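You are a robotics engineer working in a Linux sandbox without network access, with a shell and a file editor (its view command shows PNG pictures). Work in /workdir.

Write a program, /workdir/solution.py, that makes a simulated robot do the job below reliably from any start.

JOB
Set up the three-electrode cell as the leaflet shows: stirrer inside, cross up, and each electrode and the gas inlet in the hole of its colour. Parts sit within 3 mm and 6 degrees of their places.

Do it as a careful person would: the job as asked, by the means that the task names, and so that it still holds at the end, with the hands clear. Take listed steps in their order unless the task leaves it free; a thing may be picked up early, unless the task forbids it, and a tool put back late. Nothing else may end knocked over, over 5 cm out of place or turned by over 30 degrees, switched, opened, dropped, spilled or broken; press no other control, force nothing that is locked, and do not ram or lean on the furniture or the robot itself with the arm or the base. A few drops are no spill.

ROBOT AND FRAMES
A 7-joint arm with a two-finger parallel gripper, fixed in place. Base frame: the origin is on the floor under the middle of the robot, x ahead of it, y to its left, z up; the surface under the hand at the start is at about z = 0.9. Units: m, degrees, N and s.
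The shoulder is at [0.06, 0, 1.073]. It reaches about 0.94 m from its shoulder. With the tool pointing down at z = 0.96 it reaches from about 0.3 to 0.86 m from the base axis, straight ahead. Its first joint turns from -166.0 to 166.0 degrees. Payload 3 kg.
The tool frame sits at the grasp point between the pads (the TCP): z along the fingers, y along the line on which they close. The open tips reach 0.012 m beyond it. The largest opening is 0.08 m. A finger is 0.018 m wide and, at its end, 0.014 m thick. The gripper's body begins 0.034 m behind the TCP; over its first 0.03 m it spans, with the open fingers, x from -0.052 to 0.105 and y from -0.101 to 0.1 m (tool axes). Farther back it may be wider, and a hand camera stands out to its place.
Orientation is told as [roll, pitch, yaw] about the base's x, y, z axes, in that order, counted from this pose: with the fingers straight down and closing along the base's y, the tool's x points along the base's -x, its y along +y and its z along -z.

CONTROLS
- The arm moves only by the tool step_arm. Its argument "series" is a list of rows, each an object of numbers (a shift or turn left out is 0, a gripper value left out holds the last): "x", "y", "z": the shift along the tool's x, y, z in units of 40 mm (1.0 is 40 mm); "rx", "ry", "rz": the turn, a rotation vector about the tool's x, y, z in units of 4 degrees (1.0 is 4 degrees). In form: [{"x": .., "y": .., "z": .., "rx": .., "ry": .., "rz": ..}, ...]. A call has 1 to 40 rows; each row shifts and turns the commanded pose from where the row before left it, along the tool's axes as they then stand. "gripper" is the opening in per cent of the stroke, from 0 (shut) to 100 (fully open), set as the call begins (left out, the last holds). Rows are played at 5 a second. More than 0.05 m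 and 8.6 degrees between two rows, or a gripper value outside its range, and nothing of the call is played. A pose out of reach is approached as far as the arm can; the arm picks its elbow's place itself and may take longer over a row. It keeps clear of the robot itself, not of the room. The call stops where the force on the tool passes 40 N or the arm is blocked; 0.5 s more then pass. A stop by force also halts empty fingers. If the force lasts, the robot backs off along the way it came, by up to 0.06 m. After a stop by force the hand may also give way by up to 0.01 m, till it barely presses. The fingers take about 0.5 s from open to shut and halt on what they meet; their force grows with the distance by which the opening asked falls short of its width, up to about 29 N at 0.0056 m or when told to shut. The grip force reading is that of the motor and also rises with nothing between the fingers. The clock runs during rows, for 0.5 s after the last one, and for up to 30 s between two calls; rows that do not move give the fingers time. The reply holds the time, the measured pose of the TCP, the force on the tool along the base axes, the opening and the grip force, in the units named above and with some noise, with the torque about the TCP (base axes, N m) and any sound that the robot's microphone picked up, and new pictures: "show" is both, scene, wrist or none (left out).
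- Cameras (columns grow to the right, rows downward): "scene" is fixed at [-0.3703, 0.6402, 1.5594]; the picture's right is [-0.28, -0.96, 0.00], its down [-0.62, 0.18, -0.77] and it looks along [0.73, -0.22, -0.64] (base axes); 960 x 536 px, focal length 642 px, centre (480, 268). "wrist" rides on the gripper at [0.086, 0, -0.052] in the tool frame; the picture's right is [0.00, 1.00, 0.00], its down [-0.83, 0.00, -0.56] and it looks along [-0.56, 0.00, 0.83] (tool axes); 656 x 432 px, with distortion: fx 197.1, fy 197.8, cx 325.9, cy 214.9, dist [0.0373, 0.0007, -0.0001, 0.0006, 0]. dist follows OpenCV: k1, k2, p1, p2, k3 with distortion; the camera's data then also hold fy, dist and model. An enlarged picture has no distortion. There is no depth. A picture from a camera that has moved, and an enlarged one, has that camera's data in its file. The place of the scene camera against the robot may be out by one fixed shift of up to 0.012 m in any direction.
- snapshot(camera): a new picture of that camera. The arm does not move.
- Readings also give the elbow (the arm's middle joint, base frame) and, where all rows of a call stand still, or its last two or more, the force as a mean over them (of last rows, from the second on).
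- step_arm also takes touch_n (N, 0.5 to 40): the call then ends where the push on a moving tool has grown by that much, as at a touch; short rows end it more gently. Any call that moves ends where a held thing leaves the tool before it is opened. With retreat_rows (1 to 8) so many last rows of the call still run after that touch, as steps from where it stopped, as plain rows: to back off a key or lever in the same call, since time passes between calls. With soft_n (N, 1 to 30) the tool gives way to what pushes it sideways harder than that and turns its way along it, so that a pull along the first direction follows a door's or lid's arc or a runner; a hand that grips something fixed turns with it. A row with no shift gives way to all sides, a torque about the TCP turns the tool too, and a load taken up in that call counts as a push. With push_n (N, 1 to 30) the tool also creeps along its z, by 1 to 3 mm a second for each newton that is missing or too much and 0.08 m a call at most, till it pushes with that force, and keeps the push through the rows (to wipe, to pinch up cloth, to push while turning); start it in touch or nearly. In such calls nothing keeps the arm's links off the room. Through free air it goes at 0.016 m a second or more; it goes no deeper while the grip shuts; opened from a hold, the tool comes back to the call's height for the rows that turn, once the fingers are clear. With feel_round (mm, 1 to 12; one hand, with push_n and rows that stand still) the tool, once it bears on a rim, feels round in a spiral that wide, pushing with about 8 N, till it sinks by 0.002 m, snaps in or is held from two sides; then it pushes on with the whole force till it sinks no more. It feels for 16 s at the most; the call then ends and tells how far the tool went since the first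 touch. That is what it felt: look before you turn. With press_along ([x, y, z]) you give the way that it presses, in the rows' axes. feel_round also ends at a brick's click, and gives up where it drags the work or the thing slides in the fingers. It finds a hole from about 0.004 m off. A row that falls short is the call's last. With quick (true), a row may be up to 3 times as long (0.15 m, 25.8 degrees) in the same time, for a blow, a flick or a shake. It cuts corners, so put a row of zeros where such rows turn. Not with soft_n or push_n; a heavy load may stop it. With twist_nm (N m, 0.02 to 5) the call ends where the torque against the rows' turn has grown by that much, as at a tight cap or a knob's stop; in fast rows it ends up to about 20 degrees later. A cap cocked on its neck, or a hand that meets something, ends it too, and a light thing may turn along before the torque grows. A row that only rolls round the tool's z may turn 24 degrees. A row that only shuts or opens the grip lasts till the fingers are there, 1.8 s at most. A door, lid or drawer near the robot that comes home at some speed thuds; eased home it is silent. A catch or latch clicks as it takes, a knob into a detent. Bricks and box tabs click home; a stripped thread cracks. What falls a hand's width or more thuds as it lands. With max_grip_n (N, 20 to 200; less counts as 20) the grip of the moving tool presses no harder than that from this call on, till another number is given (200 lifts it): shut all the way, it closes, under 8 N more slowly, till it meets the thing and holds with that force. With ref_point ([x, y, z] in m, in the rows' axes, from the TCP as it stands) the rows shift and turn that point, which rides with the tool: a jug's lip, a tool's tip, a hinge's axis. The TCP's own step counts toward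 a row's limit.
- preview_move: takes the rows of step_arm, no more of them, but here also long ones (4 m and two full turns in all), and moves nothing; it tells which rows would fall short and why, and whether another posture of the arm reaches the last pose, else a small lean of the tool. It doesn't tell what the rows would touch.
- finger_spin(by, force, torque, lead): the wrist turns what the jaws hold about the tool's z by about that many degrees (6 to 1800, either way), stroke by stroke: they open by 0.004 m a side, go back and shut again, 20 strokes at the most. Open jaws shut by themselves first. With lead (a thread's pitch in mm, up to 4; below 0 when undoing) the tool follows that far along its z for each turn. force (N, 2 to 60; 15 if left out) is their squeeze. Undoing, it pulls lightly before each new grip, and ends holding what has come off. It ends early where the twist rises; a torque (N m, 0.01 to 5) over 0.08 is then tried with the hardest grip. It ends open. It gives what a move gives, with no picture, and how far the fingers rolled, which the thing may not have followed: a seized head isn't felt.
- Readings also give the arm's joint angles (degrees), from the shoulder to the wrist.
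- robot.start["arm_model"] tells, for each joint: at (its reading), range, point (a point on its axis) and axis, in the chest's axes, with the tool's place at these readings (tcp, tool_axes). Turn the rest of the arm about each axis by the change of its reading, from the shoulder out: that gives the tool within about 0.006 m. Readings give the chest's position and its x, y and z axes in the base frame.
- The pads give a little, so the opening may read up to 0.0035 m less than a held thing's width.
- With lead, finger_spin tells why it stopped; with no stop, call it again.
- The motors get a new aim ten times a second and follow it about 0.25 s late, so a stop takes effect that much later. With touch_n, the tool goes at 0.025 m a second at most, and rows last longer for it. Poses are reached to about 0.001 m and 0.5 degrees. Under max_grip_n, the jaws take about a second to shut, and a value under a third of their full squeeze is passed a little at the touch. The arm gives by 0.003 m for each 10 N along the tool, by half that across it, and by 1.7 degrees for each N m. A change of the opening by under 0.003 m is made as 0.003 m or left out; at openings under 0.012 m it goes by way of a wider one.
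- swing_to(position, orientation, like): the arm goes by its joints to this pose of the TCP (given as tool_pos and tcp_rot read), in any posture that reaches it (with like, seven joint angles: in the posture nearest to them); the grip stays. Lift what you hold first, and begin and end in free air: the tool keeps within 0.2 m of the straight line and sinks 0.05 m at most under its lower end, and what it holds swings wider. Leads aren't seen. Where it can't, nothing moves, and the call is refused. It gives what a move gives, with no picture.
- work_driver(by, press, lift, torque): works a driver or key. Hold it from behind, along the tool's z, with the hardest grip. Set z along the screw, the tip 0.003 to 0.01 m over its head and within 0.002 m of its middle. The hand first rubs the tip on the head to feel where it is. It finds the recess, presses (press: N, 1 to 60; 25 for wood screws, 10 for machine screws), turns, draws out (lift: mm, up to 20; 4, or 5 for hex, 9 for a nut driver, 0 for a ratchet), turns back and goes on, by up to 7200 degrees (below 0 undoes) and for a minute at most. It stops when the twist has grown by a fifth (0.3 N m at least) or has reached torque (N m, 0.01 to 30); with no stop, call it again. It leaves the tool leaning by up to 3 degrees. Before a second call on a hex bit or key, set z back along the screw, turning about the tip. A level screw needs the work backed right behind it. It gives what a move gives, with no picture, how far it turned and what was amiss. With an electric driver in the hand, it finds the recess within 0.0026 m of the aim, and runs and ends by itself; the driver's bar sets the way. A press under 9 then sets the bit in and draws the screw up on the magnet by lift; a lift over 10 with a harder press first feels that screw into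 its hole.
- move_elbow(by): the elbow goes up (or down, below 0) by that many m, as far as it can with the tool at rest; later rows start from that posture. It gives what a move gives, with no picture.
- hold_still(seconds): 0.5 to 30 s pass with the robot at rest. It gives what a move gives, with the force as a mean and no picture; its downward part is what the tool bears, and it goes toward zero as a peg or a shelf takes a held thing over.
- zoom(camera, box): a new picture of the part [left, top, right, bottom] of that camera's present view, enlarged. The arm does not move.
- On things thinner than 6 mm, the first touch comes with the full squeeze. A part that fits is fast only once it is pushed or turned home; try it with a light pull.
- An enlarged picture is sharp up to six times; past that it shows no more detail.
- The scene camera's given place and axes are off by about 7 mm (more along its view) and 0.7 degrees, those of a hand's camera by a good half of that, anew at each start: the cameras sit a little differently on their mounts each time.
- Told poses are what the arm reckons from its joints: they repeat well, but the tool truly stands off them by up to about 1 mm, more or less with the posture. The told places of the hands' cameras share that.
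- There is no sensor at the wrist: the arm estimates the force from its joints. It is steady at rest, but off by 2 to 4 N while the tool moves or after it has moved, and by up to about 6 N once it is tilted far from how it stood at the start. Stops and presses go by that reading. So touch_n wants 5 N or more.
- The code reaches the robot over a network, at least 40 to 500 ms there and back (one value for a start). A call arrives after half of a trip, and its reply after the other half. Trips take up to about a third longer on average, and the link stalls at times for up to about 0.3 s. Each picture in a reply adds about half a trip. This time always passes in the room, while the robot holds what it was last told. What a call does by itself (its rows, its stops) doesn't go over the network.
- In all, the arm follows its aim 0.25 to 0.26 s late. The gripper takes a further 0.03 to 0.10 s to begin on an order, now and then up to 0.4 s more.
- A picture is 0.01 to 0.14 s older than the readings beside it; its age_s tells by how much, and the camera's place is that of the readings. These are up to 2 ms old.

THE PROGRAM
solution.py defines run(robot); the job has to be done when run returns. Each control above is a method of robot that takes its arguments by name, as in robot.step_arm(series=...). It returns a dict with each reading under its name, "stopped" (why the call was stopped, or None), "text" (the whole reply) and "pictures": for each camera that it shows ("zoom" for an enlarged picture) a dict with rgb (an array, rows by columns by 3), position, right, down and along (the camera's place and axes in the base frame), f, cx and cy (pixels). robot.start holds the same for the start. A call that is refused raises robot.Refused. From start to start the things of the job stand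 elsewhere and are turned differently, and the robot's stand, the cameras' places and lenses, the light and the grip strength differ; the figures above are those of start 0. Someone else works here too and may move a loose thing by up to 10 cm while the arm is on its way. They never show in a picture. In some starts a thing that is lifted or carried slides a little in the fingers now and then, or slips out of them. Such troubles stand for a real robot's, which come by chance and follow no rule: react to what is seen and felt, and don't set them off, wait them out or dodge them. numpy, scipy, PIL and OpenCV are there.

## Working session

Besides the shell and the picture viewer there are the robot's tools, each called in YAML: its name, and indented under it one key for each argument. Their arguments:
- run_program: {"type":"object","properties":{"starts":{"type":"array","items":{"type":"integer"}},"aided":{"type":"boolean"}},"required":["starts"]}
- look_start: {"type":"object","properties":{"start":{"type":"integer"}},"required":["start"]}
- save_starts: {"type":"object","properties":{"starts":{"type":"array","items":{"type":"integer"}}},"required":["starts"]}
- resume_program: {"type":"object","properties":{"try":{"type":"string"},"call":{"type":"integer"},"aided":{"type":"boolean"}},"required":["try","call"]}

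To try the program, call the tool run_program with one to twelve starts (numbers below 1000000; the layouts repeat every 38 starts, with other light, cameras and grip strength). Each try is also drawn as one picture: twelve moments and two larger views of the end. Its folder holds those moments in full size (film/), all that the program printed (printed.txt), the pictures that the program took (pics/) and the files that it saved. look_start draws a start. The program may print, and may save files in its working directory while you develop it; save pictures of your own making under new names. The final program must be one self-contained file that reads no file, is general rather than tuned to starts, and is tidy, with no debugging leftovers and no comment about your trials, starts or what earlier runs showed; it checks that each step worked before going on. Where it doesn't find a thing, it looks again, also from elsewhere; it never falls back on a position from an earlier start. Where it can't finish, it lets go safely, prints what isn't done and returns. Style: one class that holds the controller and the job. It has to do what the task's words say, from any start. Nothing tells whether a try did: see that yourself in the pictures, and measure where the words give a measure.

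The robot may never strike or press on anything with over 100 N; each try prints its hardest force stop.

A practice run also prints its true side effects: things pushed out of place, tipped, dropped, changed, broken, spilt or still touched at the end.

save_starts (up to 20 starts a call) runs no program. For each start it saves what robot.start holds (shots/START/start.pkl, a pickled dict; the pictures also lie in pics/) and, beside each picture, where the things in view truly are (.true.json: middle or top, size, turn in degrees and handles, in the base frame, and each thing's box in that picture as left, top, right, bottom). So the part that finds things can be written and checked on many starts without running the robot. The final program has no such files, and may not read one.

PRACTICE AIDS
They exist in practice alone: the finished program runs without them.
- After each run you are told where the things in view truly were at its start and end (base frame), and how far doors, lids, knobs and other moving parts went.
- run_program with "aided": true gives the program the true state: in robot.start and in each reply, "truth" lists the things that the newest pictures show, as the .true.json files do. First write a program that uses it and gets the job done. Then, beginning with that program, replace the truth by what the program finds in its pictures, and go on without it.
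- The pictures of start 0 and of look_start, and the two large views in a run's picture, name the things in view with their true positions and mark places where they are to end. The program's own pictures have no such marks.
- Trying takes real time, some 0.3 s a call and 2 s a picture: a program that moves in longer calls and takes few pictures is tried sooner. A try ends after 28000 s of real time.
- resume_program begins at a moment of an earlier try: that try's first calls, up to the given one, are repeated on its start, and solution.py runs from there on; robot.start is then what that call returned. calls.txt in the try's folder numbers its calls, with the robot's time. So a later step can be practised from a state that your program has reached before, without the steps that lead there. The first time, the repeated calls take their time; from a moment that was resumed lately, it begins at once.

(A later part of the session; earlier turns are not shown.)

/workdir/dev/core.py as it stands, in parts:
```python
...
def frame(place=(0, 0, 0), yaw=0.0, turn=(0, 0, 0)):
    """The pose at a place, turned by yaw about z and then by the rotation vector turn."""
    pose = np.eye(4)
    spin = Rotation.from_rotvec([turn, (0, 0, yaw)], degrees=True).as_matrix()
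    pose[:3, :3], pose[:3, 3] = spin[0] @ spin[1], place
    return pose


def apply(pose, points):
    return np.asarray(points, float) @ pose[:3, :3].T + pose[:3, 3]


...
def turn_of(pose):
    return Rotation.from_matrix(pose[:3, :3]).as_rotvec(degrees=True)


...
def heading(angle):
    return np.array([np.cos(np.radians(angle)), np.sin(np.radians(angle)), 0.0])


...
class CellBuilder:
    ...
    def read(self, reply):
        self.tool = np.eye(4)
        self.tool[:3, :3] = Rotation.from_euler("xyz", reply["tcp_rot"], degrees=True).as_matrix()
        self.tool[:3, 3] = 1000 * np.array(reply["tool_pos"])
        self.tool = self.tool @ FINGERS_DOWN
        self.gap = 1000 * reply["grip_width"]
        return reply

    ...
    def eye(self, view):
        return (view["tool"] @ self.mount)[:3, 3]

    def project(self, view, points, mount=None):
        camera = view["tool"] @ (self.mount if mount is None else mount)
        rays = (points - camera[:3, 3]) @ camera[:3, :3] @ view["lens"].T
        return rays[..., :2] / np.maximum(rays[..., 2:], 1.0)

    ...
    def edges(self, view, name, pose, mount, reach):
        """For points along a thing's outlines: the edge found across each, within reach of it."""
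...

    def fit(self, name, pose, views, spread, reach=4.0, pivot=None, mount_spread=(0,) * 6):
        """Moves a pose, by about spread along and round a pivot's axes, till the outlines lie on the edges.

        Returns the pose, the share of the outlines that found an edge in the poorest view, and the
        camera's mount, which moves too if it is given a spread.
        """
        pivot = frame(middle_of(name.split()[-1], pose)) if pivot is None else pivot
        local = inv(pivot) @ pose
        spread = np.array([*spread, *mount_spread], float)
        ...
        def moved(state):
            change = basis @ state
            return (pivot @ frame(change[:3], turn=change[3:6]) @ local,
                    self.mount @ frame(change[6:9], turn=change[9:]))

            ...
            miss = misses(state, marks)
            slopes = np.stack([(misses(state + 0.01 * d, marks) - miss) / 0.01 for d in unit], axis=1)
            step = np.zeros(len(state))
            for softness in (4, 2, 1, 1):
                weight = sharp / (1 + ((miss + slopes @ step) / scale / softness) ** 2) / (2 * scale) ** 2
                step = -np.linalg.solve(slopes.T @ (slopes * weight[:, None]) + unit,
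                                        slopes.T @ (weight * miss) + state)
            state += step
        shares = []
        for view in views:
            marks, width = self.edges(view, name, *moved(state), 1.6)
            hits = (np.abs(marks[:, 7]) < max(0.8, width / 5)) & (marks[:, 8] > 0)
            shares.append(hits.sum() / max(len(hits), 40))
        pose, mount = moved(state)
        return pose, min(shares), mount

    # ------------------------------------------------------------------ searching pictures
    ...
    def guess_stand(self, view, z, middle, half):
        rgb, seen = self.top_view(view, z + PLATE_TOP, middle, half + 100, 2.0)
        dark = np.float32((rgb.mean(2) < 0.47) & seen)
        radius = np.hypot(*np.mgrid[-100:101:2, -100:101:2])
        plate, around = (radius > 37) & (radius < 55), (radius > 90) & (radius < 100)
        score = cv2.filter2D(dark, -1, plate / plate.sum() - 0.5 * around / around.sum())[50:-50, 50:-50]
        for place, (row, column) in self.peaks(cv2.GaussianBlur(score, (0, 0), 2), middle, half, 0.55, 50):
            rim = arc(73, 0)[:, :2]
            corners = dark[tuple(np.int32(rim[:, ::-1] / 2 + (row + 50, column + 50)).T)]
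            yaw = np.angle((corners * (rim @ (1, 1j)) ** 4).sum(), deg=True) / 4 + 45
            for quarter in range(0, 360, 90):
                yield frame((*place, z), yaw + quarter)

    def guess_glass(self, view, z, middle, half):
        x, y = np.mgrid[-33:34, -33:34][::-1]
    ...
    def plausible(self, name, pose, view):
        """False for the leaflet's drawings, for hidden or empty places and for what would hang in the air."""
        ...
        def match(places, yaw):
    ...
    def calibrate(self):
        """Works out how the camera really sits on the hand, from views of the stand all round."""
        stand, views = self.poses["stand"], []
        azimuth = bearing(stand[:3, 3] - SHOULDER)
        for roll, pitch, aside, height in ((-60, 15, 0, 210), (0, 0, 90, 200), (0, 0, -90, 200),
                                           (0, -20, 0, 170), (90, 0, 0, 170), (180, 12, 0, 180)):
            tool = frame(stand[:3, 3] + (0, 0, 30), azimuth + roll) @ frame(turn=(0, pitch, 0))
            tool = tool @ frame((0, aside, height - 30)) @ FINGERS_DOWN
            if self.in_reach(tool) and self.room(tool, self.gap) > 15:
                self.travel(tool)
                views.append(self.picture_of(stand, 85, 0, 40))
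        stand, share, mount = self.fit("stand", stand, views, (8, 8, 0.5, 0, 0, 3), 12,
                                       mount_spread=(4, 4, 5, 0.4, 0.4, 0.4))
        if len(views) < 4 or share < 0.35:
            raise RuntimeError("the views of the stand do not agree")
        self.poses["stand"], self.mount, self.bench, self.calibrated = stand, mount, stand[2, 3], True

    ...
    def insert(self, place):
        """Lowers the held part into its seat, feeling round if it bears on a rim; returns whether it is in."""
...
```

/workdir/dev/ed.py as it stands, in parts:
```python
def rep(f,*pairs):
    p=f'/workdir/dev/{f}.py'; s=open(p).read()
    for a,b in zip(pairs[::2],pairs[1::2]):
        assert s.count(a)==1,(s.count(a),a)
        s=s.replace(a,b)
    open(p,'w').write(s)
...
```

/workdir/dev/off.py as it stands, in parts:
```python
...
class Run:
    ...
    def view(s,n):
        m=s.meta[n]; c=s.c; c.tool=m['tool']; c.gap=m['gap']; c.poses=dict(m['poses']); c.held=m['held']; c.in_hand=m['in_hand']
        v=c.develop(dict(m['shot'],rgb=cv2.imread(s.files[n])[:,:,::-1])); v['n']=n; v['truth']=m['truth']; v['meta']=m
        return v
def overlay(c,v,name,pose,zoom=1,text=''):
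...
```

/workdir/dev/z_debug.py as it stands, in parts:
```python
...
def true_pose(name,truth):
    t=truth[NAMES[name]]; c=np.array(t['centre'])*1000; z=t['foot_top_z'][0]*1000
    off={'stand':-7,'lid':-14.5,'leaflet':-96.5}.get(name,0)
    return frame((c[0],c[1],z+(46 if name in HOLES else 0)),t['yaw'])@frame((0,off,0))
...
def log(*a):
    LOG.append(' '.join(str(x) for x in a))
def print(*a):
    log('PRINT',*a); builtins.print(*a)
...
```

```bash
cd /workdir; sed -n 250,340p dev/e_job.py; cat dev/off.py; cat dev/x3.py; cat dev/x4.py; cat dev/ed.py; cat dev/lg.sh; ls runs 2>/dev/null | tail; ls
```

```text
        points = [middle_of(name, sighting) for sighting in sightings]
        rays = [(point - self.eye(view)) / norm(point - self.eye(view)) for point, view in zip(points, views)]
        lengths = np.linalg.lstsq(np.c_[rays[0], -rays[1]], points[1] - points[0], rcond=None)[0]
        pose = shifted(sightings[1], rays[1] * np.clip(lengths[1], -10, 10))
        if name == "stirrer":
            pose = pose @ frame(yaw=90 * round(turn_of(inv(pose) @ sightings[0])[2] / 90))
        tilt = {"lid": 8, "glass": 0.5, "stirrer": 0.5}.get(name, 4 if is_lying(pose) else 1.5)
        turn = 5 * (name in ("lid", "stirrer") or is_lying(pose))
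        pose, share, _ = self.fit(shape_of(name, pose), pose, views, (3, 3, 3, tilt, tilt, turn), 2)
        if share < 0.65 * LEAST_SHARE[name]:
            raise RuntimeError(f"two views of the {TITLES[name]} do not agree")
        self.poses[name] = pose
        return choice

    def pick(self, name):
        """Grips a part and lifts it."""
        grip, opening, _ = self.measure(name)
        self.set_gap(opening)
        pose = self.poses[name]
        goal = pose @ grip
        self.glide([goal @ frame((0, 0, 15 - HOVER))], 10)
        self.feel(goal, np.outer((-30, -10, 0), goal[:3, 2]), (5, 5, 4))
        if norm((goal - self.tool)[:3, 3]) > 2.5:
            raise RuntimeError(f"the fingers met something before they were round the {TITLES[name]}")
        self.handled.add(name)
        width = 21.4 if name == "stirrer" and lean_of(grip) < 175 else GRIPS[name][1]
        # A stirrer that is centred first and held softly falls straight when it is let go.
        for gap in (width - 1.4, width + 5, width - 1.4) if name == "stirrer" else (0,):
            self.set_gap(gap)
        if abs(self.gap - width) > (0.9 if name == "stirrer" else 2.0):
            raise RuntimeError(f"the fingers did not close on the {TITLES[name]} as they should")
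        self.held, self.held_width, self.picked_from = name, self.gap, self.poses.pop(name)
        self.in_hand = inv(self.tool) @ pose
        self.in_hand[1, 3], self.sight_error = 0.0, np.eye(4)
        self.sight_error = self.see_in_hand() @ inv(self.in_hand)
        self.sight_error[1, 3] = 0.0
        if name in HOLES and not is_lying(pose):
            self.slots.setdefault(name, frame(pose[:3, 3]))
            self.glide([shifted(self.tool, (0, 0, GRIPS[name][4] + 25))], 8)
        else:
            self.withdraw(30)

    def see_in_hand(self):
        """The held part's pose in the tool's frame as the camera sees it; it may have sunk and swung."""
        name, pose = self.held, self.tool @ self.sight_error @ self.in_hand
        if name == "stirrer":
            return self.in_hand
        pads = apply(inv(pose) @ self.tool, (0, 0, 3))
        pivot = frame(apply(pose, (0, 0, pads[2])), bearing(self.tool[:3, 1]) - 90)
        shape, spread = name, (2, 0.3, 3, 0.4, 3, 3 * (name == "lid"))
        if name in HOLES:
            shape, spread = "held " + name, (0, 0.4, 3, 0, 5, 0)
        view = self.close_view(name, pose, 10)
        best, best_share = None, 0.25
        for swung, sunk in itertools.product((0, -15, 15), (0, 4, 8, 12, 16)):
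            if best_share < 1:
                guess = pivot @ frame(turn=(0, swung, 0)) @ frame((0, 0, -sunk)) @ inv(pivot) @ pose
                seen, share, _ = self.fit(shape, guess, [view], spread, 3, pivot)
                if share > best_share:
                    best, best_share = seen, share + 0.1
        if best is None:
            raise RuntimeError(f"the {TITLES[name]} is not to be seen in the fingers")
        return inv(self.tool) @ best

    def measure_in_hand(self):
        """Takes account of how the part has moved in the fingers; returns whether it has moved much."""
        seen = inv(self.sight_error) @ self.see_in_hand()
        slid = middle_of(self.held, seen) - middle_of(self.held, self.in_hand)
        swung = norm(turn_of(seen @ inv(self.in_hand))) > 3.0
        self.in_hand = seen if swung else shifted(self.in_hand, slid if norm(slid[::2]) > 1 else (0, slid[1], 0))
        return swung or norm(slid) > 4

    def lower(self, place, entry, beyond):
        """Lowers the held part to a place and a little beyond, slowly at its entry; returns whether it touched."""
        goal = place @ inv(self.in_hand)
        self.glide([shifted(goal, (0, 0, entry + 16))], 10)
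        lead = apply(self.in_hand, (0, 0, -46 * (self.held in HOLES)))
        stages = np.outer((entry + 8, entry + 2, entry - 6, -beyond), (0, 0, 1))
        return self.feel(goal, stages, (4, 4, 1.5, 3), lead)

    def miss(self, place):
        return (self.tool @ self.in_hand - place)[:3, 3]

    def insert(self, place):
        """Lowers the held part into its seat, feeling round if it bears on a rim; returns whether it is in."""
        name, entry = self.held, GRIPS[self.held][4]
        self.lower(place, entry, 0 if name == "stirrer" else 2.5)
        for _ in range(2 * (name in ("glass", "lid"))):
            if self.miss(place)[2] > 2.0 and norm(self.miss(place)[:2]) < 4:
                self.play([{"z": 0.0}] * 3, push_n=9.0, feel_round=2.5, press_along=(-self.tool[2, :3]).tolist())
                self.feel(shifted(self.tool, (0, 0, -self.miss(place)[2])), [(0, 0, -2.5)], [3])
import sys,types,time,os; sys.path.insert(0,'/workdir/dev')
import numpy as np, cv2, pickle, glob, json
os.system('cd /workdir/dev; cat a_head.py b_init.py d_move.py c_see.py e_job.py > core.py')
exec(compile(open('/workdir/dev/core.py').read(),'/workdir/dev/core.py','exec'))
_d=open('/workdir/dev/z_debug.py').read(); exec(_d[:_d.index('LOG=[]')])
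from mont import mont
_rb=types.SimpleNamespace(start=pickle.load(open('/workdir/shots/0/start.pkl','rb')))
class Run:
    def __init__(s,run):
        s.dir=f'/workdir/runs/{run}'; s.meta,s.fits=pickle.load(open(s.dir+'/views.pkl','rb')); s.meta={m['n']:m for m in s.meta}
        s.c=CellBuilder(_rb); last=list(s.meta.values())[-1]; s.c.mount=last['mount']; s.c.white=last['white']; s.c.bench=last['bench']; s.cache={}
        s.files=dict(zip(s.meta,sorted(glob.glob(s.dir+'/pics/*_zoom.png'),key=lambda f:int(f.split('/')[-1].split('_')[0]))[-len(s.meta):]))
        s.told=list(s.meta.values())[0]['mount']
    def view(s,n):
        m=s.meta[n]; c=s.c; c.tool=m['tool']; c.gap=m['gap']; c.poses=dict(m['poses']); c.held=m['held']; c.in_hand=m['in_hand']
        v=c.develop(dict(m['shot'],rgb=cv2.imread(s.files[n])[:,:,::-1])); v['n']=n; v['truth']=m['truth']; v['meta']=m
        return v
def overlay(c,v,name,pose,zoom=1,text=''):
    im=np.clip(v['rgb']*190,0,255).astype(np.uint8)[:,:,::-1].copy()
    im=cv2.resize(im,None,fx=zoom,fy=zoom,interpolation=cv2.INTER_CUBIC)
    if pose is not None:
        m,w=c.edges(v,name,pose,c.mount,1.6); uv=c.project(v,apply(pose,m[:,:3]))
        for u,a in zip(uv,m):
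            ok=abs(a[7])<max(0.8,w/5) and a[8]
            cv2.circle(im,tuple((((u+.5)*zoom-.5)*16).astype(int).tolist()),20,(0,255,0) if ok else (255,0,255),-1,cv2.LINE_AA,4)
    cv2.putText(im,f"{v.get('n','')} {text}",(4,20),0,0.7,(0,0,255),2)
    return im
# deliberate drops
rng=np.random.default_rng(int(time.time()*1000)%100000); todo=set(DROPS); _t=Debug.travel
def travel(s,goal):
    if s.held in todo:
        name=s.held; todo.discard(name)
        if name=='glass':
            spot=s.picked_from[:3,3]
            for _ in range(2000):
                tool=frame(spot+(0,0,50),rng.uniform(0,360))@frame(turn=(0,rng.choice([-64,64]),0))@FINGERS_DOWN
                if s.in_reach(tool) and s.room(tool,80)>1 and abs(s.roll(tool)-130)<70: break
            _t(s,tool)
        else:
            path=[]; corners=s.route(goal)
            for a,b in zip([s.tool,*corners],corners): path+=s.between(a,b,30)
            s.play(s.rows(path[:rng.integers(1,len(path))]))
        s.read(s.robot.step_arm(series=[{'z':0.}]*4,gripper=min(100.,(s.gap+14)/0.8))); s.held=None; s.read(s.robot.hold_still(seconds=3.))
        s.close_view(name,s.tool@s.in_hand,200); s.robot.pending=name
        raise RuntimeError('test drop '+name)
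    return _t(s,goal)
Debug.travel=travel
_s=Debug.survey
def survey(s,needed):
    try: return _s(s,needed)
    finally:
        if getattr(s.robot,'pending',None)==needed:
            T=s.robot.truth[NAMES[needed]]; s.robot.pending=None; P=s.poses.get(needed)
            print('fell',needed,T['centre'],T['tilt'],'seen',None if P is None else (apply(P,(0,0,-7 if needed in HOLES else SOLIDS[needed][0][5]/2)).round(),round(lean_of(P))))
Debug.survey=survey; Spy.pending=None
DROPS=["glass"]
# deliberate drops
rng=np.random.default_rng(int(time.time()*1000)%100000); todo=set(DROPS); _t=Debug.travel
def travel(s,goal):
    if s.held in todo:
        name=s.held; todo.discard(name)
        if name=='glass':
            spot=s.picked_from[:3,3]
            for _ in range(2000):
                tool=frame(spot+(0,0,50),rng.uniform(0,360))@frame(turn=(0,rng.choice([-64,64]),0))@FINGERS_DOWN
                if s.in_reach(tool) and s.room(tool,80)>1 and abs(s.roll(tool)-130)<70: break
            _t(s,tool)
        else:
            path=[]; corners=s.route(goal)
            for a,b in zip([s.tool,*corners],corners): path+=s.between(a,b,30)
            s.play(s.rows(path[:rng.integers(1,len(path))]))
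        s.read(s.robot.step_arm(series=[{'z':0.}]*4,gripper=min(100.,(s.gap+14)/0.8))); s.held=None; s.read(s.robot.hold_still(seconds=3.))
        s.close_view(name,s.tool@s.in_hand,200); s.robot.pending=name
        raise RuntimeError('test drop '+name)
    return _t(s,goal)
Debug.travel=travel
_s=Debug.survey
def survey(s,needed):
    try: return _s(s,needed)
    finally:
        if getattr(s.robot,'pending',None)==needed:
            T=s.robot.truth[NAMES[needed]]; s.robot.pending=None; P=s.poses.get(needed)
            print('fell',needed,T['centre'],T['tilt'],'seen',None if P is None else (apply(P,(0,0,-7 if needed in HOLES else SOLIDS[needed][0][5]/2)).round(),round(lean_of(P))))
Debug.survey=survey; Spy.pending=None
def _run(s):
    s.persist(s.get_bearings, lambda: s.calibrated, 5); s.persist(lambda: s.install("glass"), lambda: s.done, 5); print(s.done)
Debug.run=_run
def rep(f,*pairs):
    p=f'/workdir/dev/{f}.py'; s=open(p).read()
    for a,b in zip(pairs[::2],pairs[1::2]):
        assert s.count(a)==1,(s.count(a),a)
        s=s.replace(a,b)
    open(p,'w').write(s)
def swap(f,start,end,new):
    p=f'/workdir/dev/{f}.py'; s=open(p).read(); a=s.index(start); b=s.index(end,a+1) if end else len(s)
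    open(p,'w').write(s[:a]+new+s[b:])
#!/bin/bash
# key lines of a run's log
grep -v '^  #' /workdir/runs/$1/log.txt | grep -E "${2:-.}" | cut -c1-${3:-150}
025_start11
025_start16
026_start0
026_start11
026_start16
026_start7
027_start0
027_start16
027_start17
027_start3
dev
pics
runs
shots
solution.py
start0
```

```bash
cd /workdir; dev/lg.sh 027_start3 | head -30; echo; dev/lg.sh 024_start11 | head -24; python3 - <<'E'
exec(open('dev/off.py').read())
import glob
for d in sorted(glob.glob('runs/*'))[-75:]:
    try: L=open(d+'/log.txt').read().split('\n')
    except: continue
    s=[l for l in L if l.startswith('spot stand')][:1]+[l for l in L if l.startswith('fit stand')][:1]
    print(d[5:],' | '.join(x.split(']',1)[1][:62] for x in s))
E
```

```text
leaflet ?
spot stand [3] 20 ERR 1.0 9.0 0.0 a0.9 lean 0.0/0
PRINT MOVED cell stand t19-21 cur None [58. 50.  0.] -3.0 0
fit stand [5, 7, 9, 11, 13, 15] share 0.03 moved [-0.1 -7.5 -0.6] ERR -57.4 -48.2 -0.6 a3.3 lean 0.0/0
PRINT Trouble: the views of the stand do not agree.
leaflet 3.0 10.3 0.0 a0.8
spot stand [20] 20 ERR 1.3 8.3 0.0 a179.3 lean 0.0/0
fit stand [22, 24, 26, 28, 30] share 0.15 moved [-0.1 -6.   0.6] ERR 1.2 2.3 0.6 a179.6 lean 0.0/0
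PRINT Trouble: the views of the stand do not agree.
leaflet 2.9 10.0 0.0 a0.8
spot stand [35] 20 ERR 0.8 7.8 0.0 a-0.5 lean 0.0/0
fit stand [37, 39, 41, 43, 45] share 0.72 moved [-1.2 -7.4  0.3] ERR -0.5 0.3 0.3 a-0.5 lean 0.0/0
mount [-2.  -6.  -7.8] [-0.2   0.04  0.3 ] bench 900.27
===== glass
spot stand [49, 50, 51, 52] 4 ERR -0.1 0.6 0.3 a-0.6 lean 0.0/0
spot glass [49, 50, 51, 52] 31 ERR -0.0 0.1 0.3 lean 0.0/0
spot stirrer [50, 51, 52] 54 ERR -0.1 1.0 0.3 a-0.0 lean 0.0/0
spot lid [50, 51, 52] 4 ERR -0.5 1.6 -2.8 a-0.6 lean 0.2/0
spot yellow [49, 50, 51, 52] 10 ERR -0.7 -0.7 0.3 lean 0.0/0
spot blue [49, 50, 51, 52] 7 ERR -0.7 0.3 0.3 lean 0.0/0
spot red [49, 50, 51, 52] 11 ERR -1.4 0.0 0.3 lean 0.0/0
spot green [49, 50, 51, 52] 7 ERR -0.5 -0.3 0.3 lean 0.0/0
spot glass [55] 3 ERR -1.0 -1.0 0.3 lean 0.0/0
grip glass r 763 roll 5 slant 0 (80, True) room 24.0
spot glass [57] 4 ERR -0.9 -1.1 0.3 lean 0.0/0
fit glass [55, 57] share 0.79 moved [-0.   0.1  0. ] ERR -0.9 -0.8 -0.0 lean 0.2/0
see glass 64 [ 0.2  0.  -0.2] [ 0.2  0.2 -0. ] prior ERR -1.0 -0.8 -0.0 lean 0.2/0
PRINT Trouble: the arm did not get where it was sent.
===== glass
spot stand [69, 70, 71, 72] 4 ERR 0.3 0.1 0.3 a-0.5 lean 0.0/0

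011_start0  ERR -0.7 -1.1 0.0 a0.1 lean 0.0/0 |  share 0.67 moved [0.8 0.6 0.6] ERR 0.0 -0.5 0.6 a0.0 lean 0.0
012_start0  ERR -0.7 -1.1 0.0 a0.1 lean 0.0/0 |  share 0.67 moved [0.7 0.6 0. ] ERR -0.1 -0.5 0.0 a0.1 lean 0.
012_start1  ERR -6.5 -0.7 0.0 a-0.4 lean 0.0/0 |  share 0.47 moved [ 6.   1.2 -0.2] ERR -0.5 0.5 -0.2 a-0.0 lea
012_start3  ERR 1.8 9.2 0.0 a0.8 lean 0.0/0 |  share 0.57 moved [-1.8 -8.9 -0.9] ERR -0.0 0.3 -0.9 a0.5 lean
012_start4  ERR 5.8 -1.8 0.0 a0.0 lean 0.0/0 |  share 0.73 moved [-6.6  1.8 -0.2] ERR -0.8 -0.0 -0.2 a0.1 lea
012_start5  ERR -3.2 0.9 0.0 a-0.1 lean 0.0/0 |  share 0.48 moved [ 3.5 -1.3  0.7] ERR 0.3 -0.4 0.7 a0.3 lean 
012_start7  ERR -1.3 4.7 0.0 a0.1 lean 0.0/0 |  share 0.77 moved [ 1.9 -4.5  0.9] ERR 0.6 0.2 0.9 a-0.3 lean 
013_start0  ERR -1.2 -0.7 0.0 a0.1 lean 0.0/0 |  share 0.68 moved [1.3 0.1 0.6] ERR 0.1 -0.5 0.6 a0.0 lean 0.0
013_start2  ERR 2.7 0.7 0.0 a0.3 lean 0.0/0 |  share 0.87 moved [-2.7 -0.3  0.8] ERR 0.0 0.4 0.8 a0.4 lean 0
013_start3  ERR 1.4 8.3 0.0 a0.8 lean 0.0/0 |  share 0.88 moved [-1.3 -7.9 -0. ] ERR 0.0 0.3 -0.0 a0.3 lean 
013_start5  ERR -4.0 1.0 0.0 a0.2 lean 0.0/0 |  share 0.01 moved [ 4.5 -0.9 -0.1] ERR -35.4 56.9 -0.1 a1.1 le
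013_start6  ERR 6.7 -0.5 0.0 a0.6 lean 0.0/0 |  share 0.77 moved [-7.4  1.1  0.3] ERR -0.7 0.6 0.3 a0.1 lean 
013_start7  ERR -1.7 4.6 0.0 a0.1 lean 0.0/0 |  share 0.86 moved [ 2.4 -4.3 -0.1] ERR 0.8 0.3 -0.1 a-0.4 lean
013_start8  ERR 2.6 4.6 0.0 a0.3 lean 0.0/0 |  share 0.88 moved [-2.5 -4.5  0.2] ERR 0.1 0.1 0.2 a0.2 lean 0
013_start9  ERR -3.6 -0.7 0.0 a0.8 lean 0.0/0 |  share 0.41 moved [3.8 0.9 0.9] ERR 0.1 0.2 0.9 a0.2 lean 0.0/
015_start10  12 ERR -4.6 0.1 0.0 a0.3 lean 0.0/0 |  share 0.71 moved [ 4.3 -0.   0.5] ERR -0.3 0.0 0.5 a-0.3 lean
015_start12  8 ERR 1.4 -3.3 0.0 a0.5 lean 0.0/0 |  share 0.88 moved [-1.1  3.8  0.7] ERR 0.2 0.5 0.7 a0.2 lean 0
015_start13  8 ERR 4.4 -5.4 0.0 a0.9 lean 0.0/0 |  share 0.74 moved [-5.6  5.4 -0.3] ERR -1.2 0.0 -0.3 a0.4 lean
015_start15  16 ERR -3.3 3.8 0.0 a0.4 lean 0.0/0 |  share 0.46 moved [ 3.2 -3.4  0. ] ERR -0.1 0.3 0.0 a-0.0 lean
015_start2  16 ERR 2.7 0.7 0.0 a0.3 lean 0.0/0 |  share 0.74 moved [-2.5 -0.3  0.9] ERR 0.2 0.4 0.9 a0.4 lean 0
015_start3  20 ERR 0.8 8.9 0.0 a0.6 lean 0.0/0 |  share 0.92 moved [-0.9 -8.7  0.5] ERR -0.1 0.2 0.5 a0.4 lean 
015_start6  8 ERR 6.6 -0.9 0.0 a0.6 lean 0.0/0 |  share 0.85 moved [-7.3  1.3  0.6] ERR -0.7 0.5 0.6 a0.2 lean 
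015_start9  16 ERR -3.6 -0.7 0.0 a0.8 lean 0.0/0 |  share 0.48 moved [3.6 1.  0.6] ERR 0.0 0.3 0.6 a0.2 lean 0.0/
018_start10  12 ERR -4.3 -0.7 0.0 a0.2 lean 0.0/0 |  share 0.65 moved [4.  0.6 0.9] ERR -0.3 -0.1 0.9 a-0.4 lean 0
018_start11  8 ERR 1.3 -1.4 0.0 a-0.6 lean 0.0/0 |  share 0.78 moved [-0.8  1.   0.7] ERR 0.5 -0.4 0.7 a-0.5 lean
018_start14  8 ERR -2.2 -6.4 0.0 a0.3 lean 0.0/0 |  share 0.86 moved [2.4 6.  0.2] ERR 0.2 -0.4 0.2 a-0.0 lean 0.
018_start3  20 ERR 0.8 8.9 0.0 a0.6 lean 0.0/0 |  share 0.55 moved [-0.9 -8.6 -0.1] ERR -0.1 0.3 -0.1 a0.3 lean
019_start10  12 ERR -4.4 0.1 0.0 a0.2 lean 0.0/0 |  share 0.02 moved [4.  0.2 0.1] ERR 46.7 89.2 0.1 a-1.4 lean 0
019_start11  8 ERR 1.5 -0.6 0.0 a-0.6 lean 0.0/0 |  share 0.83 moved [-1.   0.1  1.2] ERR 0.5 -0.4 1.2 a-0.4 lean
019_start14  8 ERR -2.0 -6.6 0.0 a0.2 lean 0.0/0 |  share 0.66 moved [2.3 6.1 0.9] ERR 0.2 -0.5 0.9 a-0.0 lean 0.
019_start16  16 ERR -1.0 0.7 0.0 a0.0 lean 0.0/0 |  share 0.92 moved [ 0.8 -0.5 -0.4] ERR -0.3 0.2 -0.4 a0.3 lean
019_start17  24 ERR 2.4 2.1 0.0 a0.3 lean 0.0/0 |  share 0.93 moved [-2.  -2.2  0.4] ERR 0.4 -0.2 0.4 a0.2 lean 
019_start3  20 ERR 0.9 9.1 0.0 a0.8 lean 0.0/0 |  share 0.78 moved [-0.9 -8.7 -0.3] ERR -0.1 0.4 -0.3 a0.4 lean
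021_start0  8 ERR -1.4 -0.7 0.0 a0.1 lean 0.0/0 |  share 0.61 moved [1.4 0.2 0.3] ERR -0.0 -0.4 0.3 a0.1 lean 0.
021_start16  16 ERR -0.4 0.7 0.0 a0.1 lean 0.0/0 |  share 0.59 moved [ 0.1 -0.5  0.5] ERR -0.3 0.1 0.5 a0.3 lean 
022_start0  8 ERR -1.4 -0.7 0.0 a0.2 lean 0.0/0 |  share 0.74 moved [1.5 0.2 0.4] ERR 0.0 -0.5 0.4 a0.1 lean 0.0
022_start16  16 ERR -1.0 0.7 0.0 a0.0 lean 0.0/0 |  share 0.83 moved [ 0.8 -0.4  0.4] ERR -0.2 0.2 0.4 a0.3 lean 
025_start0  8 ERR -1.7 -1.2 0.0 a0.2 lean 0.0/0 |  share 0.57 moved [ 1.9  0.9 -0.1] ERR 0.2 -0.3 -0.1 a0.1 lean
025_start11  8 ERR 1.5 -0.8 0.0 a-0.5 lean 0.0/0 |  share 0.88 moved [-1.1  0.4  0.9] ERR 0.4 -0.4 0.9 a-0.5 lean
025_start16  16 ERR -0.4 1.0 0.0 a0.1 lean 0.0/0 |  share 0.90 moved [ 0.1 -0.9  0.5] ERR -0.3 0.1 0.5 a0.4 lean 
026_start0  8 ERR -1.4 -0.7 0.0 a0.2 lean 0.0/0 |  share 0.02 moved [ 1.3  0.3 -0.4] ERR -67.2 -37.3 -0.4 a-0.9 
026_start11  8 ERR 1.2 -1.6 0.0 a-0.5 lean 0.0/0 |  share 0.87 moved [-0.6  1.3  0.2] ERR 0.6 -0.3 0.2 a-0.6 lean
026_start16  16 ERR 0.7 0.9 0.0 a0.1 lean 0.0/0 |  share 0.93 moved [-0.9 -0.7 -0.7] ERR -0.3 0.2 -0.7 a0.3 lean
026_start7  12 ERR -2.0 4.2 0.0 a0.1 lean 0.0/0 |  share 0.87 moved [ 2.9 -3.9  0.7] ERR 0.8 0.2 0.7 a-0.2 lean 
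027_start0  8 ERR -1.0 -1.1 0.0 a0.2 lean 0.0/0 |  share 0.73 moved [1.  0.7 0.7] ERR 0.0 -0.4 0.7 a0.1 lean 0.0
027_start16  16 ERR -0.5 1.2 0.0 a0.1 lean 0.0/0 |  share 0.92 moved [ 0.2 -1.   0.3] ERR -0.3 0.2 0.3 a0.4 lean 
027_start17  24 ERR 2.1 1.9 0.0 a0.4 lean 0.0/0 |  share 0.78 moved [-1.8 -2.1  0.1] ERR 0.3 -0.1 0.1 a0.4 lean 
027_start3  20 ERR 1.0 9.0 0.0 a0.9 lean 0.0/0 |  share 0.03 moved [-0.1 -7.5 -0.6] ERR -57.4 -48.2 -0.6 a3.3 lgrep: /workdir/runs/024_start11/log.txt: No such file or directory
```

```bash
cd /workdir; nproc; cat > /tmp/t1.py <<'E'
exec(open('dev/off.py').read())
import re,sys
from multiprocessing import Pool
def job(run):
    R=Run(run); c=R.c; out=[]
    for l in open(R.dir+'/log.txt'):
        m=re.match(r'spot stand \[([\d, ]+)\]',l)
        if not m: continue
        ns=list(map(int,m.group(1).split(',')))
        views=[R.view(n) for n in ns]; c.mount=views[0]['meta']['mount']; c.bench=views[0]['meta']['bench']
        T=views[-1]['truth']
        if 'cell stand' not in T: continue
        P=true_pose('stand',T); good=bad=0
        for v in views:
            for g in c.guess_stand(v,c.bench,P[:3,3],400):
                if not c.plausible('stand',g,v): continue
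                p,s,_=c.fit('stand',g,[v],(6,6,0,0,0,10),9)
                ok=norm((p-P)[:2,3])<12 and abs(turn_of(inv(p)@P)[2])<5
                if ok: good=max(good,s)
                else: bad=max(bad,s)
        out.append(f'{good*100:.0f}/{bad*100:.0f}')
    return run+' '+' '.join(out)
runs=[d[5:] for d in sorted(glob.glob('runs/01[59]*')+glob.glob('runs/027*')) if os.path.exists(d+'/views.pkl')]
with Pool(4) as p:
    for r in p.imap(job,runs): print(r,flush=True)
E
OMP_NUM_THREADS=1 python3 /tmp/t1.py
```

```text
2
015_start10 98/76 93/80 95/78 81/78 80/71 82/68 80/79
015_start12 100/87 100/84 100/84 88/69 87/71 87/67 86/66
015_start13 100/68 98/78 85/58 83/60 84/55 73/51 79/64 70/59 75/58
015_start15 96/72 95/83 94/80 95/72 93/71 73/67 76/67 75/57 73/63 73/59 75/65 74/53 71/53
015_start2 96/76 100/76 88/73 89/73 89/70 60/39 49/52 53/46 48/46
015_start3 100/80 99/84 83/80 90/76 71/66 73/63 0/64 0/62 0/61 0/61 0/61 0/57 0/63 72/61 0/65 76/63 0/63 0/57 72/60 0/61 0/57 0/60 0/59 47/62 68/60
015_start6 94/79 99/97 100/97 87/80 76/74 68/62 72/65 73/65 72/58 74/58
015_start9 100/69 97/74 87/60 88/60 85/56 85/60 85/61
019_start10 99/73 98/85 90/50 74/52 74/55 73/45 76/48 73/57 75/75
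019_start11 100/74 98/78 0/70 0/70 76/65 80/63 78/69 79/69
019_start14 100/74 96/82 90/70 92/72 91/73 91/69 89/73 90/72
019_start16 95/81 99/82 62/68 52/61 70/70 70/66 73/63 70/63
019_start17 100/78 95/78 32/62 30/61 30/51 68/55 69/55 60/46 68/46
019_start3 100/87 97/81 85/74 81/70 82/74 65/61 68/61 0/62 0/68
027_start0 100/78 99/76 98/78
027_start16 96/80 98/97 99/80
027_start17 100/78 96/78 95/81 95/76 96/78 96/79
027_start3 100/80 95/98 95/79 80/81 78/79
```

```bash
cd /workdir; grep -h "MOVED" runs/*/printed.txt | sed 's/\[.*//' | awk '{$1="";print}' | sort | uniq -c | sort -rn | head -40; cat > /tmp/t2.py <<'E'
exec(open('dev/off.py').read())
import re
ims=[]
for run,k in (('027_start3',1),('015_start6',1),('019_start3',7),('019_start17',2),('019_start11',2),('019_start16',3),('015_start2',7),('019_start10',8)):
    R=Run(run); c=R.c
    L=[list(map(int,m.group(1).split(','))) for l in open(R.dir+'/log.txt') if (m:=re.match(r'spot stand \[([\d, ]+)\]',l))]
    views=[R.view(n) for n in L[k]]; c.mount=views[0]['meta']['mount']
    P=true_pose('stand',views[-1]['truth'])
    def inside(v):
        u=c.project(v,apply(P,[(0,0,40)]))[0]; h,w=v['free'].shape; return min(u[0],w-u[0],u[1],h-u[1])
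    v=max(views,key=inside); u=c.project(v,apply(P,[(0,0,50)]))[0]; r=int(125*v['lens'][0,0]/norm(P[:3,3]-c.eye(v)))
    z=240/r; im=overlay(c,v,'stand',P,z); im=cv2.copyMakeBorder(im,300,300,300,300,0); x,y=(u*z+300).astype(int)
    ims.append(im[y-240:y+240,x-240:x+240])
cv2.imwrite('/tmp/m.png',np.vstack([np.hstack(ims[:4]),np.hstack(ims[4:])]))
E
python3 /tmp/t2.py
```

```text
      2  stirrer disc t69-70 cur None
      1  working electrode t234-238 cur blue
      1  stirrer disc t92-93 cur None
      1  stirrer disc t89-90 cur None
      1  stirrer disc t87-89 cur None
      1  stirrer disc t67-69 cur None
      1  stirrer disc t66-67 cur None
      1  stirrer disc t65-66 cur None
      1  stirrer disc t64-66 cur None
      1  stirrer disc t137-138 cur None
      1  stirrer disc t133-134 cur None
      1  stirrer disc t114-116 cur None
      1  stirrer disc t111-112 cur None
      1  gas inlet t468-470 cur green
      1  electrode holder t234-238 cur blue
      1  counter electrode t468-470 cur green
      1  counter electrode t234-238 cur blue
      1  cell stand t19-21 cur None
      1  cell stand t18-23 cur None
      1  cell stand t18-18 cur None
      1  cell stand t17-21 cur None
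      1  cell stand t17-17 cur None
      1  cell stand t16-18 cur None
      1  cell stand t16-17 cur None
      1  cell stand t15-17 cur None
      1  cell lid t468-470 cur green
```

View /tmp/m.png

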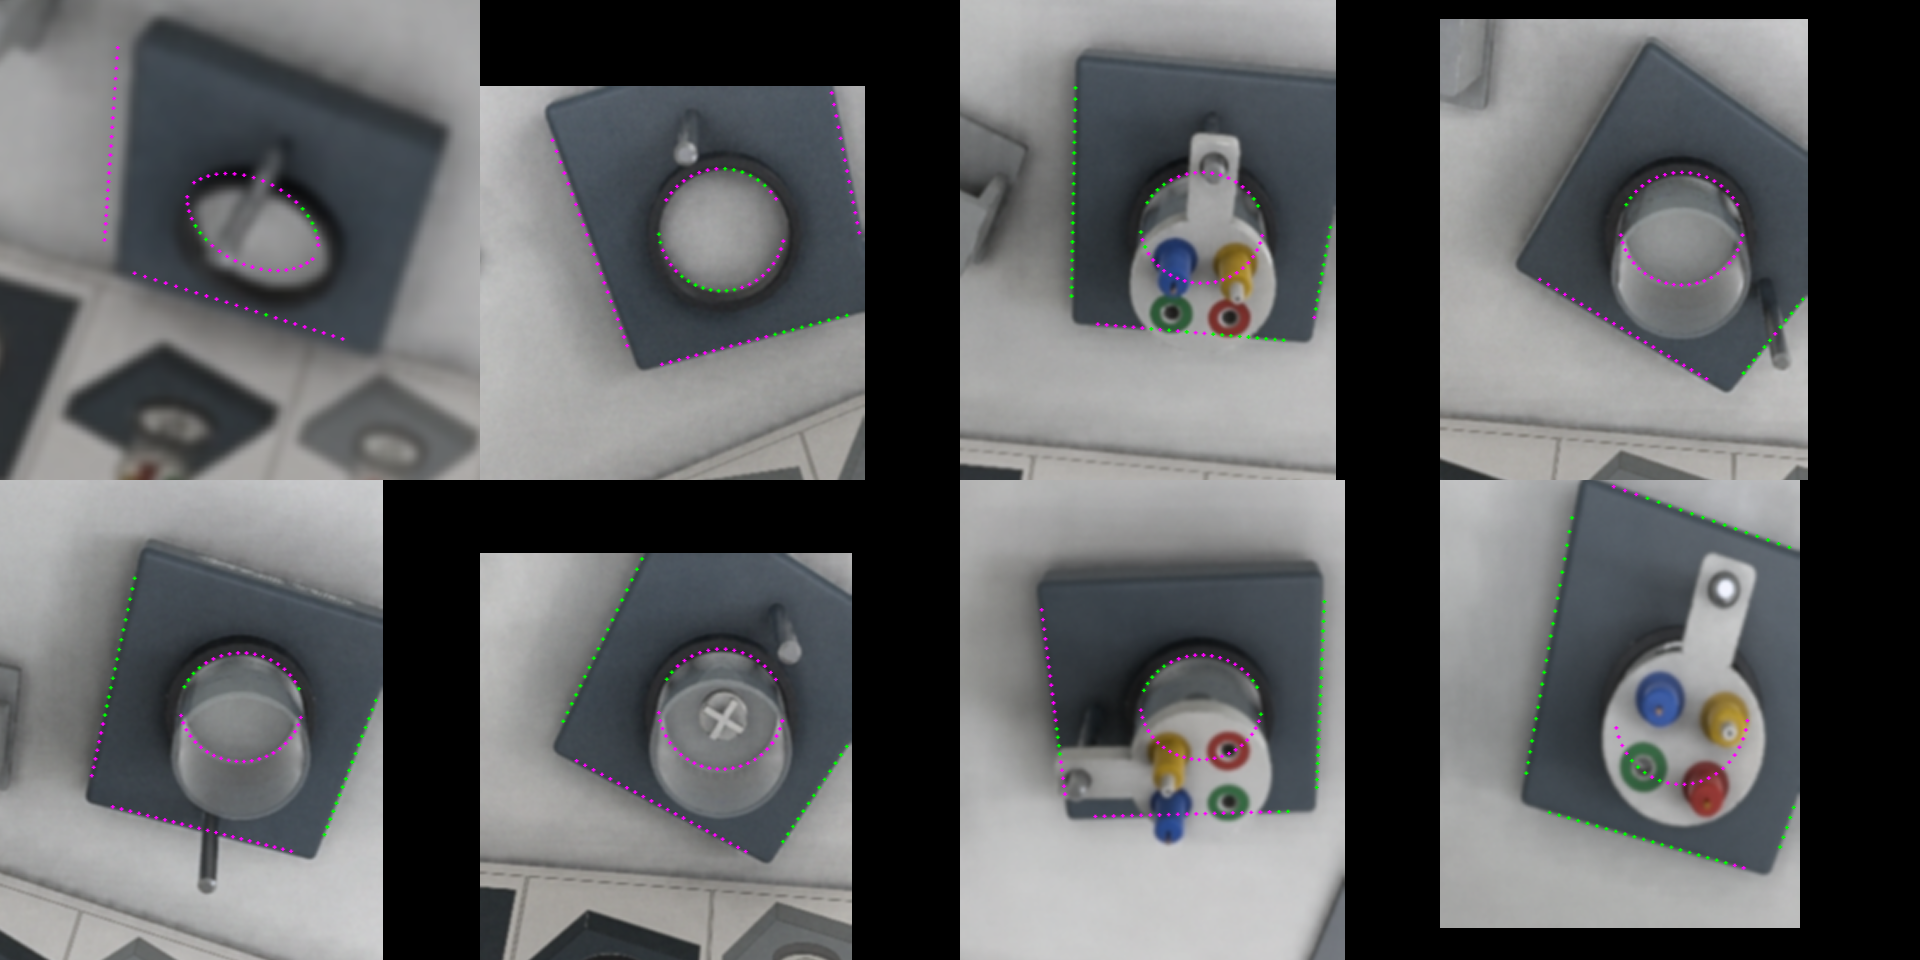

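```bash
cd /workdir; python3 - <<'E'
import sys; sys.path.insert(0,'dev')
from ed import *
rep('c_see','''            for quarter in range(0, 360, 90):
                yield frame((*place, z), yaw + quarter)
''','''            for quarter in range(0, 360, 90):
                if "stand" not in self.poses or heading(yaw + quarter) @ self.poses["stand"][:3, 0] > 0.7:
                    yield frame((*place, z), yaw + quarter)
''')
rep('e_job','''        stand, share, mount = self.fit("stand", stand, views, (8, 8, 0.5, 0, 0, 3), 12,
                                       mount_spread=(4, 4, 5, 0.4, 0.4, 0.4))
        if len(views) < 4 or share < 0.35:
''','''        fits = [self.fit("stand", stand @ frame(yaw=quarter), views, (8, 8, 0.5, 0, 0, 3), 12,
                         mount_spread=(4, 4, 5, 0.4, 0.4, 0.4)) for quarter in range(0, 360, 90)]
        stand, share, mount = max(fits, key=lambda fit: fit[1])
        if len(views) < 4 or share < 0.35:
''')
E
cat > /tmp/t3.py <<'E'
exec(open('dev/off.py').read())
import re,sys
from multiprocessing import Pool
def job(run):
    R=Run(run); c=R.c; out=[]
    L=open(R.dir+'/log.txt').read().split('\n')
    for k,l in enumerate(L):
        m=re.match(r'fit stand \[([\d, ]+)\]',l)
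        if not m: continue
        ns=list(map(int,m.group(1).split(',')))
        if len(ns)<3: continue
        views=[R.view(n) for n in ns]; c.mount=views[0]['meta']['mount']; c.bench=views[0]['meta']['bench']
        P=views[0]['meta']['poses']['stand']
        fits=[c.fit("stand", P @ frame(yaw=q), views, (8, 8, 0.5, 0, 0, 3), 12, mount_spread=(4, 4, 5, 0.4, 0.4, 0.4)) for q in range(0,360,90)]
        b=max(fits,key=lambda f:f[1]); sh=[]
        for v in views:
            marks,width=c.edges(v,'stand',b[0],b[2],1.6); sh.append(((abs(marks[:,7])<max(.8,width/5))&(marks[:,8]>0)).mean())
        out.append('/'.join(f'{f[1]*100:.0f}' for f in fits)+' '+str((np.array(sh)*100).astype(int)))
    return run+' '+' '.join(out)
runs=[d[5:] for d in sorted(glob.glob('runs/01[359]*')+glob.glob('runs/027*')) if os.path.exists(d+'/views.pkl')]
with Pool(2) as p:
    for r in p.imap(job,runs): print(r,flush=True)
E
OMP_NUM_THREADS=1 python3 /tmp/t3.py
```

```text
013_start0 68/20/39/23 [ 93 100  78  73  93  68]
013_start2 87/18/54/38 [94 98 95 86 92 90]
013_start3 88/7/7/12 [93 96 96 87 95 91]
013_start5 1/4/3/11 [34 37 31 12 10 17] 67/23/49/20 [ 66 100  97  76  72  86]
013_start6 77/15/53/17 [86 90 95 77 94 91]
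013_start7 86/14/57/12 [94 87 96 85 91 86]
013_start8 88/8/58/15 [ 95  91  87 100  90  88]
013_start9 41/9/29/15 [95 79 93 86 40 72]
015_start10 71/10/48/9 [95 80 76 89 89 70]
015_start12 88/20/57/14 [ 92 100  95  97  95  88]
015_start13 74/16/59/10 [90 85 96 79 78 73]
015_start15 46/36/48/10 [62 57 50 71 74 48]
015_start2 74/23/42/27 [ 93  98  90 100  73  80]
015_start3 92/16/10/8 [ 94 100  95  97  93  92]
015_start6 85/16/53/15 [84 97 95 93 95 93]
015_start9 48/6/35/19 [ 94 100  95  84  48  82]
019_start10 2/2/2/2 [95 97 90  1  4  5] 89/6/53/7 [94 96 92 90 93 89]
019_start11 83/16/57/43 [ 94 100  96  91  83  82]
019_start14 66/43/12/10 [93 97 89 66 97 88]
019_start16 92/7/57/26 [94 96 92 92 95 93]
019_start17 93/15/60/18 [94 99 97 97 95 92]
019_start3 78/15/7/12 [95 92 78 78 93 92]
027_start0 73/19/51/14 [ 94 100  76 100  96  72]
027_start16 92/25/59/21 [93 96 96 93 94 92]
027_start17 78/14/57/17 [ 94 100  96  97  95  77]
027_start3 3/5/5/1 [42 67 20  7  5  4] 15/26/71/28 [76 70 82 94 86] 72/11/17/16 [77 72 81 90 92]
```

```bash
cd /workdir; python3 - <<'E'
import sys; sys.path.insert(0,'dev')
from ed import *
rep('c_see','''        shares = []
        for view in views:
            marks, width = self.edges(view, name, *moved(state), 1.6)
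            hits = (np.abs(marks[:, 7]) < max(0.8, width / 5)) & (marks[:, 8] > 0)
            shares.append(hits.sum() / max(len(hits), 40))
        pose, mount = moved(state)
        return pose, min(shares), mount
''','''        pose, mount = moved(state)
        return pose, min(self.share(view, name, pose, mount) for view in views), mount
''','''    def fit(self, name,''','''    def share(self, view, name, pose, mount):
        """The share of a thing's outlines that lies on edges of a view."""
        marks, width = self.edges(view, name, pose, mount, 1.6)
        hits = (np.abs(marks[:, 7]) < max(0.8, width / 5)) & (marks[:, 8] > 0)
        return hits.sum() / max(len(hits), 40)

    def fit(self, name,''')
rep('e_job','''max(fits, key=lambda fit: fit[1])''','''max(fits, key=lambda fit: sum(self.share(view, "stand", *fit[::2]) for view in views))''')
E
cat > /tmp/t4.py <<'E'
exec(open('dev/off.py').read())
import re
ims=[]
for run in ('015_start15','015_start9'):
    R=Run(run); c=R.c
    f=[f for f in R.fits if f[0]=='stand' and len(f[1])>3][0]; c.mount=f[3]
    views=[R.view(n) for n in f[1]]
    print([round(c.share(v,'stand',f[2],f[3]),2) for v in views])
    for v in views[(0 if run.endswith('15') else 4):]: ims.append(cv2.resize(overlay(c,v,'stand',f[2],1),(480,316)))
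cv2.imwrite('/tmp/m.png',np.vstack([np.hstack(ims[:4]),np.hstack(ims[4:8])]))
E
python3 /tmp/t4.py
```

```text
[np.float64(0.96), np.float64(0.99), np.float64(0.46), np.float64(0.96), np.float64(0.93), np.float64(0.85)]
[np.float64(0.95), np.float64(1.0), np.float64(0.95), np.float64(0.85), np.float64(0.48), np.float64(0.83)]
```

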